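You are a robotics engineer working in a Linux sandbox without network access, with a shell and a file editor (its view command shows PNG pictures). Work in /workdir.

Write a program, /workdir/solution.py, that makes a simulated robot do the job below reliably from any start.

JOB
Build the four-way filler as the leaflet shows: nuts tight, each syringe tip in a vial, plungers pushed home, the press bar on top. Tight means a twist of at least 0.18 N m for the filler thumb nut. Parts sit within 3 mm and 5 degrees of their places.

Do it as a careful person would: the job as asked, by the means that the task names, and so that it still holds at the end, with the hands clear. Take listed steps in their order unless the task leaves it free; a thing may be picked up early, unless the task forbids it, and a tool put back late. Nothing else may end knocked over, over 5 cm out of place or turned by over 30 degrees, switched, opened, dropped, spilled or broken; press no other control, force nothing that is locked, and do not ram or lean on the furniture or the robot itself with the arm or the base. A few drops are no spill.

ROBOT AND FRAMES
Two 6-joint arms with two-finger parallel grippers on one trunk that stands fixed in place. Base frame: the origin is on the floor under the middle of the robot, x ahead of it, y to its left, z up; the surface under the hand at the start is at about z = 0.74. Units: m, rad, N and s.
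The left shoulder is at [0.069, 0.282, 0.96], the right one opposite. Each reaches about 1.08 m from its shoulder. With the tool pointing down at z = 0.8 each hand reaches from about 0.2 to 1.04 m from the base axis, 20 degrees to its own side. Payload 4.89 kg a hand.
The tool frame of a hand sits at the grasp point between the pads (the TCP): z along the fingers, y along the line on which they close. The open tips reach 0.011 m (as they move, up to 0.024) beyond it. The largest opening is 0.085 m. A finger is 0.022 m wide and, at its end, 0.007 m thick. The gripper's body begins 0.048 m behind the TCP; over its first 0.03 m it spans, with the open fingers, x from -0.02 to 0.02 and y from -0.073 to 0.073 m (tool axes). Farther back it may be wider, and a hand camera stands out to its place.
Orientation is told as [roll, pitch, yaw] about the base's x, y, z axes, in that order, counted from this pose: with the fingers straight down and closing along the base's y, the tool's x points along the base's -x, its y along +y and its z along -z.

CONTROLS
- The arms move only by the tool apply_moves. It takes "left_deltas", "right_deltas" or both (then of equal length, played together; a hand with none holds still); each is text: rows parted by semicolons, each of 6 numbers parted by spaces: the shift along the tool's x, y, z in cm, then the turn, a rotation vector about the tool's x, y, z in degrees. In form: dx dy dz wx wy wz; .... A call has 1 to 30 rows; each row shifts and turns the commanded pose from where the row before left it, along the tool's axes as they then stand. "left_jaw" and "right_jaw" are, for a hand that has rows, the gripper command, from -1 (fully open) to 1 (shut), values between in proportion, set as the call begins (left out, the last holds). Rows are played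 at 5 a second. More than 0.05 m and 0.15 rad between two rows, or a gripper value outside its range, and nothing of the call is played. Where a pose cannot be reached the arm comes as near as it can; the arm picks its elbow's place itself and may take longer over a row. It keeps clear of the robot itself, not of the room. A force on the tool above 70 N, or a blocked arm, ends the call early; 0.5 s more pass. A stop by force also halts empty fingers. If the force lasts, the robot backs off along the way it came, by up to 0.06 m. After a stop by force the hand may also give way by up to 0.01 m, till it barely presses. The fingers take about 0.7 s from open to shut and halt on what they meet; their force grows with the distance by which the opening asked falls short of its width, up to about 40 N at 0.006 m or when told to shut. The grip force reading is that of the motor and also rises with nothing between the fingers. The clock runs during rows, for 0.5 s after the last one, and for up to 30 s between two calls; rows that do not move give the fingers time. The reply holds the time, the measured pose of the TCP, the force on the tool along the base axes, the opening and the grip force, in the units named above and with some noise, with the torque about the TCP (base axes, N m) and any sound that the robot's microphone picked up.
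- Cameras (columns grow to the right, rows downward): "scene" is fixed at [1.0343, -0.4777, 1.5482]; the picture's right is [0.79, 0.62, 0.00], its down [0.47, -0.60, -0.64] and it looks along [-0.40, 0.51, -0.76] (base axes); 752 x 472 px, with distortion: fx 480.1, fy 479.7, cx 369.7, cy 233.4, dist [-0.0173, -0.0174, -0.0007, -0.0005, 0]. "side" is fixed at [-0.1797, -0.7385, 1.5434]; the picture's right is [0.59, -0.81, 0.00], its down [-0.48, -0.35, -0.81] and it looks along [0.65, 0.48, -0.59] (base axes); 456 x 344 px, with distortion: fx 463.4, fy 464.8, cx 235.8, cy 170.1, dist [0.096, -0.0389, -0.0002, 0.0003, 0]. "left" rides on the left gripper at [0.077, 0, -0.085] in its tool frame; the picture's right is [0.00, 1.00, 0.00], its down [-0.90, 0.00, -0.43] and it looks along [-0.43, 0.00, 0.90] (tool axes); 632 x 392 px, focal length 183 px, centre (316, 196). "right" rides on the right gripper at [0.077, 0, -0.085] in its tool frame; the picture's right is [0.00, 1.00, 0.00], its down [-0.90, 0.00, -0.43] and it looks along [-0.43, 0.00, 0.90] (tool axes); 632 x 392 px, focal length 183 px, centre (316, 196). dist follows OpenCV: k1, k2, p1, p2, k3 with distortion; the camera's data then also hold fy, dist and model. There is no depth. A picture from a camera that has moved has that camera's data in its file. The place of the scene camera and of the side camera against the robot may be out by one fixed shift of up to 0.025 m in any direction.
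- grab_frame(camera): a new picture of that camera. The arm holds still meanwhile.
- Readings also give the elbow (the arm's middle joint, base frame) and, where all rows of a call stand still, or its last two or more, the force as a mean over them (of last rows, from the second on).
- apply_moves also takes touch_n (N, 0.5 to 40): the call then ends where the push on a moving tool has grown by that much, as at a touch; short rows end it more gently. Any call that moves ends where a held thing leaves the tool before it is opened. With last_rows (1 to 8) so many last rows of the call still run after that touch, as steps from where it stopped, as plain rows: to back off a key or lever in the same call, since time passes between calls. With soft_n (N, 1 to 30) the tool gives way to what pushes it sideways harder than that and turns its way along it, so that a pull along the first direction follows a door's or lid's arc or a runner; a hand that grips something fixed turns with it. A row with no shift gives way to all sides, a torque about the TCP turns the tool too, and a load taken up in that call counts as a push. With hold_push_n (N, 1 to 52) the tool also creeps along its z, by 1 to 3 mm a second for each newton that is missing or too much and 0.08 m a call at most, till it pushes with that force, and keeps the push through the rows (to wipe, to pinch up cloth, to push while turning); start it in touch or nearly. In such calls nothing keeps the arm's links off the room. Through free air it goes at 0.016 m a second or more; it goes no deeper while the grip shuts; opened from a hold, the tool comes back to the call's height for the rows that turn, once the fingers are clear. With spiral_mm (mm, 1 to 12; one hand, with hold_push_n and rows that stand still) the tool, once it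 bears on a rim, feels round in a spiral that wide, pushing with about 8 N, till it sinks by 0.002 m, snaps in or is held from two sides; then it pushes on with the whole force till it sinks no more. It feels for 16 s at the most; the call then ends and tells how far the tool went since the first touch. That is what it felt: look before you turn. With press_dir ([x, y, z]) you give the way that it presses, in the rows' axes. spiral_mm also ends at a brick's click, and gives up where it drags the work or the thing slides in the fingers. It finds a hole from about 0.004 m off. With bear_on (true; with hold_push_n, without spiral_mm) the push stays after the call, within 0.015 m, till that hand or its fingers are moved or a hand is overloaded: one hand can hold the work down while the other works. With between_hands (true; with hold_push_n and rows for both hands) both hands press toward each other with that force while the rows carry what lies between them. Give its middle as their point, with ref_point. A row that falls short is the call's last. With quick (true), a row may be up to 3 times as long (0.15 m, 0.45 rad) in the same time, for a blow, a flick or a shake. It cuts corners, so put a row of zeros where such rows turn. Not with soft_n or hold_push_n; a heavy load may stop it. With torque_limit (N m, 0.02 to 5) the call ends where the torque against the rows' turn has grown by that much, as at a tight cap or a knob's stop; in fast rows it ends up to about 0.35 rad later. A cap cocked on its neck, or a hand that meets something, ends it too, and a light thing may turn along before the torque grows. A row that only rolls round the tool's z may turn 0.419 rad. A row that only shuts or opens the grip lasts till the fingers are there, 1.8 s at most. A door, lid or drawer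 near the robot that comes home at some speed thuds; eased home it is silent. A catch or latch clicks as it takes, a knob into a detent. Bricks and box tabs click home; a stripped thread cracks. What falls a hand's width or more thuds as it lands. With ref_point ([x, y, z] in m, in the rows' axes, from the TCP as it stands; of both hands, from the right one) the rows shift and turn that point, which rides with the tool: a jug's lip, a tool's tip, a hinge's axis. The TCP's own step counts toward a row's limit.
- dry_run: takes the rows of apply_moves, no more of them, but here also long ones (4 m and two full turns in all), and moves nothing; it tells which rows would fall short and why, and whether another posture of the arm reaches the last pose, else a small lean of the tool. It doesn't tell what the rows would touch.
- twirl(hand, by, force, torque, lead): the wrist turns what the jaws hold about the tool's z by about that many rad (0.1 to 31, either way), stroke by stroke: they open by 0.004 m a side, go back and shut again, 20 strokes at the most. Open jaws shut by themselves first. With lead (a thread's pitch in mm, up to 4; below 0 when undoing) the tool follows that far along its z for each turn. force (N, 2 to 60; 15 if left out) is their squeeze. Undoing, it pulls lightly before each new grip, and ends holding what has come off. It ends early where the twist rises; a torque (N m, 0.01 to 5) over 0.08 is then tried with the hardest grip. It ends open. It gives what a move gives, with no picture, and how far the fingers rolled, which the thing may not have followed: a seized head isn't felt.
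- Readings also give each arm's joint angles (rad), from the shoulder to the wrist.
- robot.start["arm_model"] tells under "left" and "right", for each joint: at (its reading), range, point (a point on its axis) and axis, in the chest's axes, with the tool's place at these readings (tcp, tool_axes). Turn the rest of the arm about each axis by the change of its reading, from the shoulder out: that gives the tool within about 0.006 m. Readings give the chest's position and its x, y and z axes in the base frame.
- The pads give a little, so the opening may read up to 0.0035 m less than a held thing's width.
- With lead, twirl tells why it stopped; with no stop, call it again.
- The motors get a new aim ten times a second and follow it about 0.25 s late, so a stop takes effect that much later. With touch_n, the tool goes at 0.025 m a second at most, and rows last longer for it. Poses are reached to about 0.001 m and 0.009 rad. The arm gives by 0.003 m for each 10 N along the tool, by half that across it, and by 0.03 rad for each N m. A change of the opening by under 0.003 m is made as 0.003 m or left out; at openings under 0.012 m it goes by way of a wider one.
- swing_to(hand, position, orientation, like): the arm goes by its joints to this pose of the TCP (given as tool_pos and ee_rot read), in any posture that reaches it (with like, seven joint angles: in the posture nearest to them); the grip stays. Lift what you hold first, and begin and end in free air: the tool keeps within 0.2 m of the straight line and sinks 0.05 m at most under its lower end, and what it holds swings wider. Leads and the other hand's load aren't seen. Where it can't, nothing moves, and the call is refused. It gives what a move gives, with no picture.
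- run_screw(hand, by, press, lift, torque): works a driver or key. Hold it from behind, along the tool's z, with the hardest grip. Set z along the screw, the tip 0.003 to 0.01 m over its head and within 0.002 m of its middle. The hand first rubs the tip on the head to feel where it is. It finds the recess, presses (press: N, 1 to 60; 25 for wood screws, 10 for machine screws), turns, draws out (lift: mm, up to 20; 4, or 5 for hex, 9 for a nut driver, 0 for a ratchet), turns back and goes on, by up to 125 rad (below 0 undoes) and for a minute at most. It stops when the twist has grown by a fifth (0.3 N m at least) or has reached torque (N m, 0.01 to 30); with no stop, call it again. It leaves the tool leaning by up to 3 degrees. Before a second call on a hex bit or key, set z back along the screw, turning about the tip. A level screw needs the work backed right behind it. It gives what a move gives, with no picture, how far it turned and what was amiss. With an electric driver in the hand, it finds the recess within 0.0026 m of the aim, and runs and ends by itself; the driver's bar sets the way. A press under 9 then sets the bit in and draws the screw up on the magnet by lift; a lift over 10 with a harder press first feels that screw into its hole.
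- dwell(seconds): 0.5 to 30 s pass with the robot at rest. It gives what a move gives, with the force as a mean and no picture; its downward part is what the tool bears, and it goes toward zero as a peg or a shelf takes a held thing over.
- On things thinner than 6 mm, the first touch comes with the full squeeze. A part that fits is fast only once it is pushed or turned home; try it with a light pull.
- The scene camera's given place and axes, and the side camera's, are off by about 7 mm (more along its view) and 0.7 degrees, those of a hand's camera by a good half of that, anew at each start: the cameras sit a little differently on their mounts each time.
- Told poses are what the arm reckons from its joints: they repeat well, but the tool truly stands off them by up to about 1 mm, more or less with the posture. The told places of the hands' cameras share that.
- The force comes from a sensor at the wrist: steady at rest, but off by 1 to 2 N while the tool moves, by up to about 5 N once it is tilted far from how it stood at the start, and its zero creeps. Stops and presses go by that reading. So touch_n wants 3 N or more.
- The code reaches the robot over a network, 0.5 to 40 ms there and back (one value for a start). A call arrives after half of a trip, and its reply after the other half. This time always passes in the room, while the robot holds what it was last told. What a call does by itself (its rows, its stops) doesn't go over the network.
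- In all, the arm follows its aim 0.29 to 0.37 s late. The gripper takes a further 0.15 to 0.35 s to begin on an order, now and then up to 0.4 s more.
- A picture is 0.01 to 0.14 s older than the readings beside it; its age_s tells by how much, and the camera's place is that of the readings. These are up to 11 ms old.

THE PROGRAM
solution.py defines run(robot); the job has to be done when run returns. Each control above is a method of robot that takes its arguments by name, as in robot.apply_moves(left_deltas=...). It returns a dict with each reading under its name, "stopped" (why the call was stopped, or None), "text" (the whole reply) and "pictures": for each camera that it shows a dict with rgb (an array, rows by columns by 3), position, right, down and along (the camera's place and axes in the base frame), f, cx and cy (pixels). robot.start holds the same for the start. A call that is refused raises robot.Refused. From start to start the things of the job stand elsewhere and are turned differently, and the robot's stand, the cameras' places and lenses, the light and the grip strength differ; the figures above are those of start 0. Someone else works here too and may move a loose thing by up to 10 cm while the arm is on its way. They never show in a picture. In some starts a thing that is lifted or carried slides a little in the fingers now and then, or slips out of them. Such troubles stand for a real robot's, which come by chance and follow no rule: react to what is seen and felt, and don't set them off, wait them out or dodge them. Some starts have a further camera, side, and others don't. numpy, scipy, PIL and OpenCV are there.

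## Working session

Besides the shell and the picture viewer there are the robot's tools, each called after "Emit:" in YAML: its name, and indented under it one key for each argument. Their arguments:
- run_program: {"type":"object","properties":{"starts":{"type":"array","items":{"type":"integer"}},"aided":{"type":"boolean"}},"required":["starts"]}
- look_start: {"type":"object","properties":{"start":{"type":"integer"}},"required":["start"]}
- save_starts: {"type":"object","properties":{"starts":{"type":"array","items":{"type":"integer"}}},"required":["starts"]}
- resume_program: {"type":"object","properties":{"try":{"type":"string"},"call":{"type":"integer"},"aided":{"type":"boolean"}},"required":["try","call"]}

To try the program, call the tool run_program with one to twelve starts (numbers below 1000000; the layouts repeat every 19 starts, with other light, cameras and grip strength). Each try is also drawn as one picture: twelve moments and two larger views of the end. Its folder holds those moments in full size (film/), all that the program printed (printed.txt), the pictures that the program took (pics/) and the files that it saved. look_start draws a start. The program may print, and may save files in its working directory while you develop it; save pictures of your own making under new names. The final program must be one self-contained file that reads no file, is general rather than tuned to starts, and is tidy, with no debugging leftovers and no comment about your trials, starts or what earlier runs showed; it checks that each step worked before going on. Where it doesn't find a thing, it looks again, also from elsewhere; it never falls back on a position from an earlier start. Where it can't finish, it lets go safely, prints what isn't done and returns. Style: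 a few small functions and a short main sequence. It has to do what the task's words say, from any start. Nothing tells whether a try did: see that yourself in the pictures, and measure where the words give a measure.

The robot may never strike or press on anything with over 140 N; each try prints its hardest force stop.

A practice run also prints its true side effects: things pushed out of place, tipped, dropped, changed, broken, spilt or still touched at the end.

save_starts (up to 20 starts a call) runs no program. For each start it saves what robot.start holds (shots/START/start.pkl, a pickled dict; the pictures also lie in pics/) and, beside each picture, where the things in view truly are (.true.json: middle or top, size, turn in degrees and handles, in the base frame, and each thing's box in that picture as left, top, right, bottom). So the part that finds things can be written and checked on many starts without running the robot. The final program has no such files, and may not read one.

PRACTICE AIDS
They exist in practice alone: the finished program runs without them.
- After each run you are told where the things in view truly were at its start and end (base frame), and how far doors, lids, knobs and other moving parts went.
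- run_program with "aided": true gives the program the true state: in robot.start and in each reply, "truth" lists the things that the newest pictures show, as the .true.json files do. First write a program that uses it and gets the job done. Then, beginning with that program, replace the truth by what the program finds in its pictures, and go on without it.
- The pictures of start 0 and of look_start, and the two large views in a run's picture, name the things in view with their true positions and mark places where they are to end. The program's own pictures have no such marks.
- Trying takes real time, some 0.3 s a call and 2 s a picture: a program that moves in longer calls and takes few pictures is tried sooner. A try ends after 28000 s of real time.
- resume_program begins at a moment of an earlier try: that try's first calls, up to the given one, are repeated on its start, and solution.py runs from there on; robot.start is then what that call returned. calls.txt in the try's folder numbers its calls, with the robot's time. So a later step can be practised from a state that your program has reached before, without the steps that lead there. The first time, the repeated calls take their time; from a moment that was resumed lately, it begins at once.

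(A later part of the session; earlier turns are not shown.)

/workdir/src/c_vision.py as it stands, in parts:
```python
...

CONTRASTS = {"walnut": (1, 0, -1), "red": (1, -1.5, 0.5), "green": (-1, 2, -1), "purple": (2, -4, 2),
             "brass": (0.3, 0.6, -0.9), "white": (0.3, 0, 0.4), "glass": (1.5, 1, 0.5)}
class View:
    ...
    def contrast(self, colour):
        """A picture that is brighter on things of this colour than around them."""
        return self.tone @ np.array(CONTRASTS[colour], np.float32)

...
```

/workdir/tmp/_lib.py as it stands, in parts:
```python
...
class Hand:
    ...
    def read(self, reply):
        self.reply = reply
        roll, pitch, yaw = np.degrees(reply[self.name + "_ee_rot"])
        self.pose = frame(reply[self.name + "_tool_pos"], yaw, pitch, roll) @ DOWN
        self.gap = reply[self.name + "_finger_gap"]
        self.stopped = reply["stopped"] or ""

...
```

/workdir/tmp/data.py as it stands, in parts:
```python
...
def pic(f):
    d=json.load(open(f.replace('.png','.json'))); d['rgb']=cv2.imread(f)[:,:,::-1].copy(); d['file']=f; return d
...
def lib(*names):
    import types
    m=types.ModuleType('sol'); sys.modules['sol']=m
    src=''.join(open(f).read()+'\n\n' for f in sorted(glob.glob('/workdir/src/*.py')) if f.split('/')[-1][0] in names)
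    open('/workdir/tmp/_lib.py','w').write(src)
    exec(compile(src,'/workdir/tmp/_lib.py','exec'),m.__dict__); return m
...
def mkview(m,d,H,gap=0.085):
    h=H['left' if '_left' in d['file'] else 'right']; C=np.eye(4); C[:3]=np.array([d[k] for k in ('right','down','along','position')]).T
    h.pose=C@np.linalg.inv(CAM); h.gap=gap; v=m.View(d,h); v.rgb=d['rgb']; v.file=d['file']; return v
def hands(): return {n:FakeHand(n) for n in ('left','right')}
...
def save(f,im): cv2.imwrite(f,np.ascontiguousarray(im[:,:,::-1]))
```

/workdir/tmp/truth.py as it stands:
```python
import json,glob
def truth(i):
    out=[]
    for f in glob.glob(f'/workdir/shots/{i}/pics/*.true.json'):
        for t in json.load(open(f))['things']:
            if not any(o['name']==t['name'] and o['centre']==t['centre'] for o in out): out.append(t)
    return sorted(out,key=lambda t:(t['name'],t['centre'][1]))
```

View /workdir/tmp/a.png

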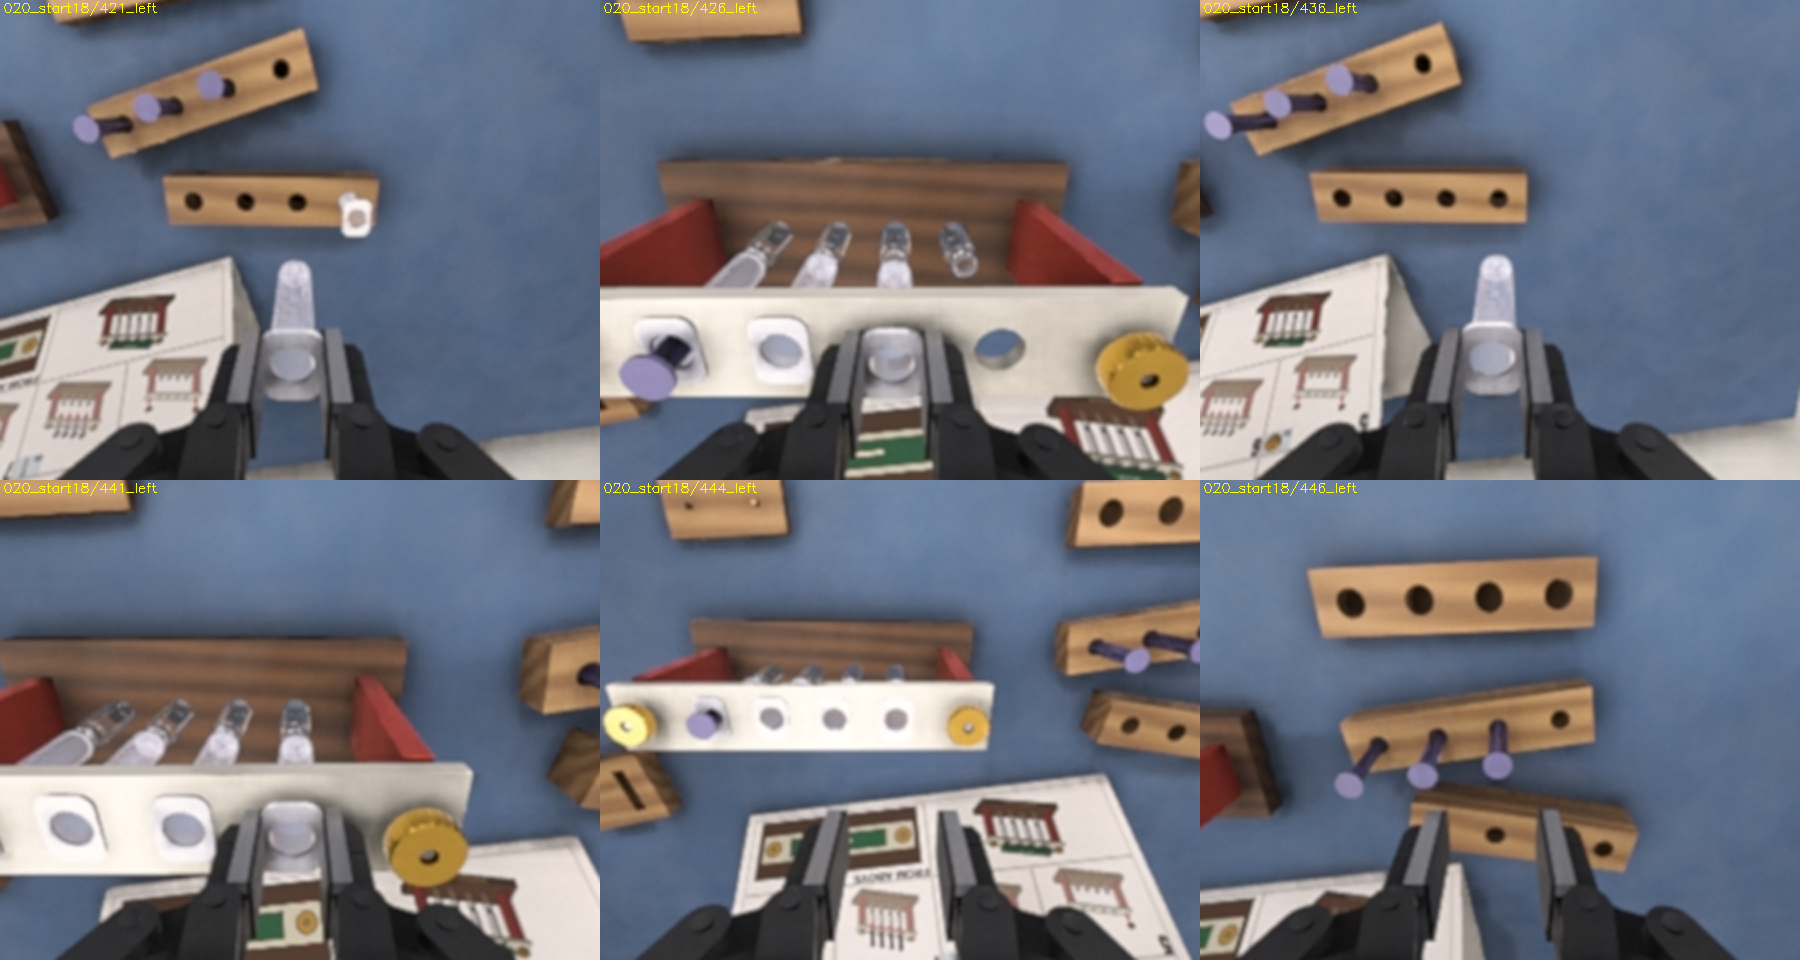

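```bash
cd /workdir; python3 - <<'E'
import re
s=open('src/c_vision.py').read()
s=s.replace('"purple": (2, -4, 2)','"purple": (1, -2.15, 1)')
s=s.replace('''        return self.tone @ np.array(CONTRASTS[colour], np.float32)''','''        return (np.log(self.tone) if colour == "purple" else self.tone) @ np.float32(CONTRASTS[colour])''')
open('src/c_vision.py','w').write(s)
E
cat > tmp/t3.py <<'E'
import sys,time; sys.path.insert(0,'tmp')
from data import *
m=lib('a','b','c')
H=hands()
ims=[]
for n,gap in ((446,.03),(453,.0172),(456,.0172)):
    v=mkview(m,pic(f'runs/020_start18/pics/{n}_left.png'),H,gap)
    c=v.contrast('purple'); g=np.clip(c*300+100,0,255).astype(np.uint8)
    a=cv2.resize(v.rgb[100:300,216:416],None,fx=3,fy=3,interpolation=cv2.INTER_CUBIC); b=cv2.resize(np.dstack([g]*3)[100:300,216:416],None,fx=3,fy=3,interpolation=cv2.INTER_CUBIC)
    ims.append(np.vstack([a,b]))
save('tmp/a.png',np.hstack(ims))
E
python3 tmp/t3.py; timeout 550 python3 tmp/t2.py | cut -d'|' -f1,5
```

```text
0 leaf [ .903 -.041] -2 | plun 1mm .50,.58 >.13,.05
1 leaf [ .981 -.101] 1 | plun 2mm .32,.56 >.19,.10
2 leaf [ .874 -.028] -1 | plun 2mm .50,.60 >.15,.06
3 leaf [.82  .005] 0 | plun 2mm .41,.49 >.22,.07
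4 leaf [ .966 -.124] -5 | plun 1mm .53,.54 >.20,.10
5 leaf [ 1.053 -.129] -5 | plun 1mm .38,.56 >.10,.07
6 leaf [ 1.    -.032] 1 | plun 1mm .45,.57 >.15,.08
7 leaf [ .903 -.001] 5 | plun 1mm .52,.56 >.20,.17
8 leaf [ 1.019 -.052] -0 | plun 3mm .42,.60 >.09,.10
9 leaf [.821 .018] 4 | plun 1mm .48,.57 >.14,.07
10 leaf [ 1.034 -.095] 3 | plun 2mm .36,.55 >.11,.09
11 leaf [ .956 -.029] 2 | plun 1mm .55,.52 >.33,.19
12 leaf [ 1.052 -.118] -3 | plun 1mm .39,.52 >.13,.07
13 leaf [ .967 -.209] 10 | plun 2mm .53,.52 >.33,.16
14 leaf [ .908 -.114] -7 | plun 1mm .41,.56 >.12,.05
15 leaf [.971 .029] -16 | plun 2mm .43,.53 >.17,.08
16 leaf [.957 .116] -6 | plun 1mm .49,.54 >.60,.13
17 leaf [ .9   -.041] -3 | plun 1mm .53,.57 >.06,.05
18 leaf [.858 .008] 5 | plun 2mm .52,.53 >.18,.10
```

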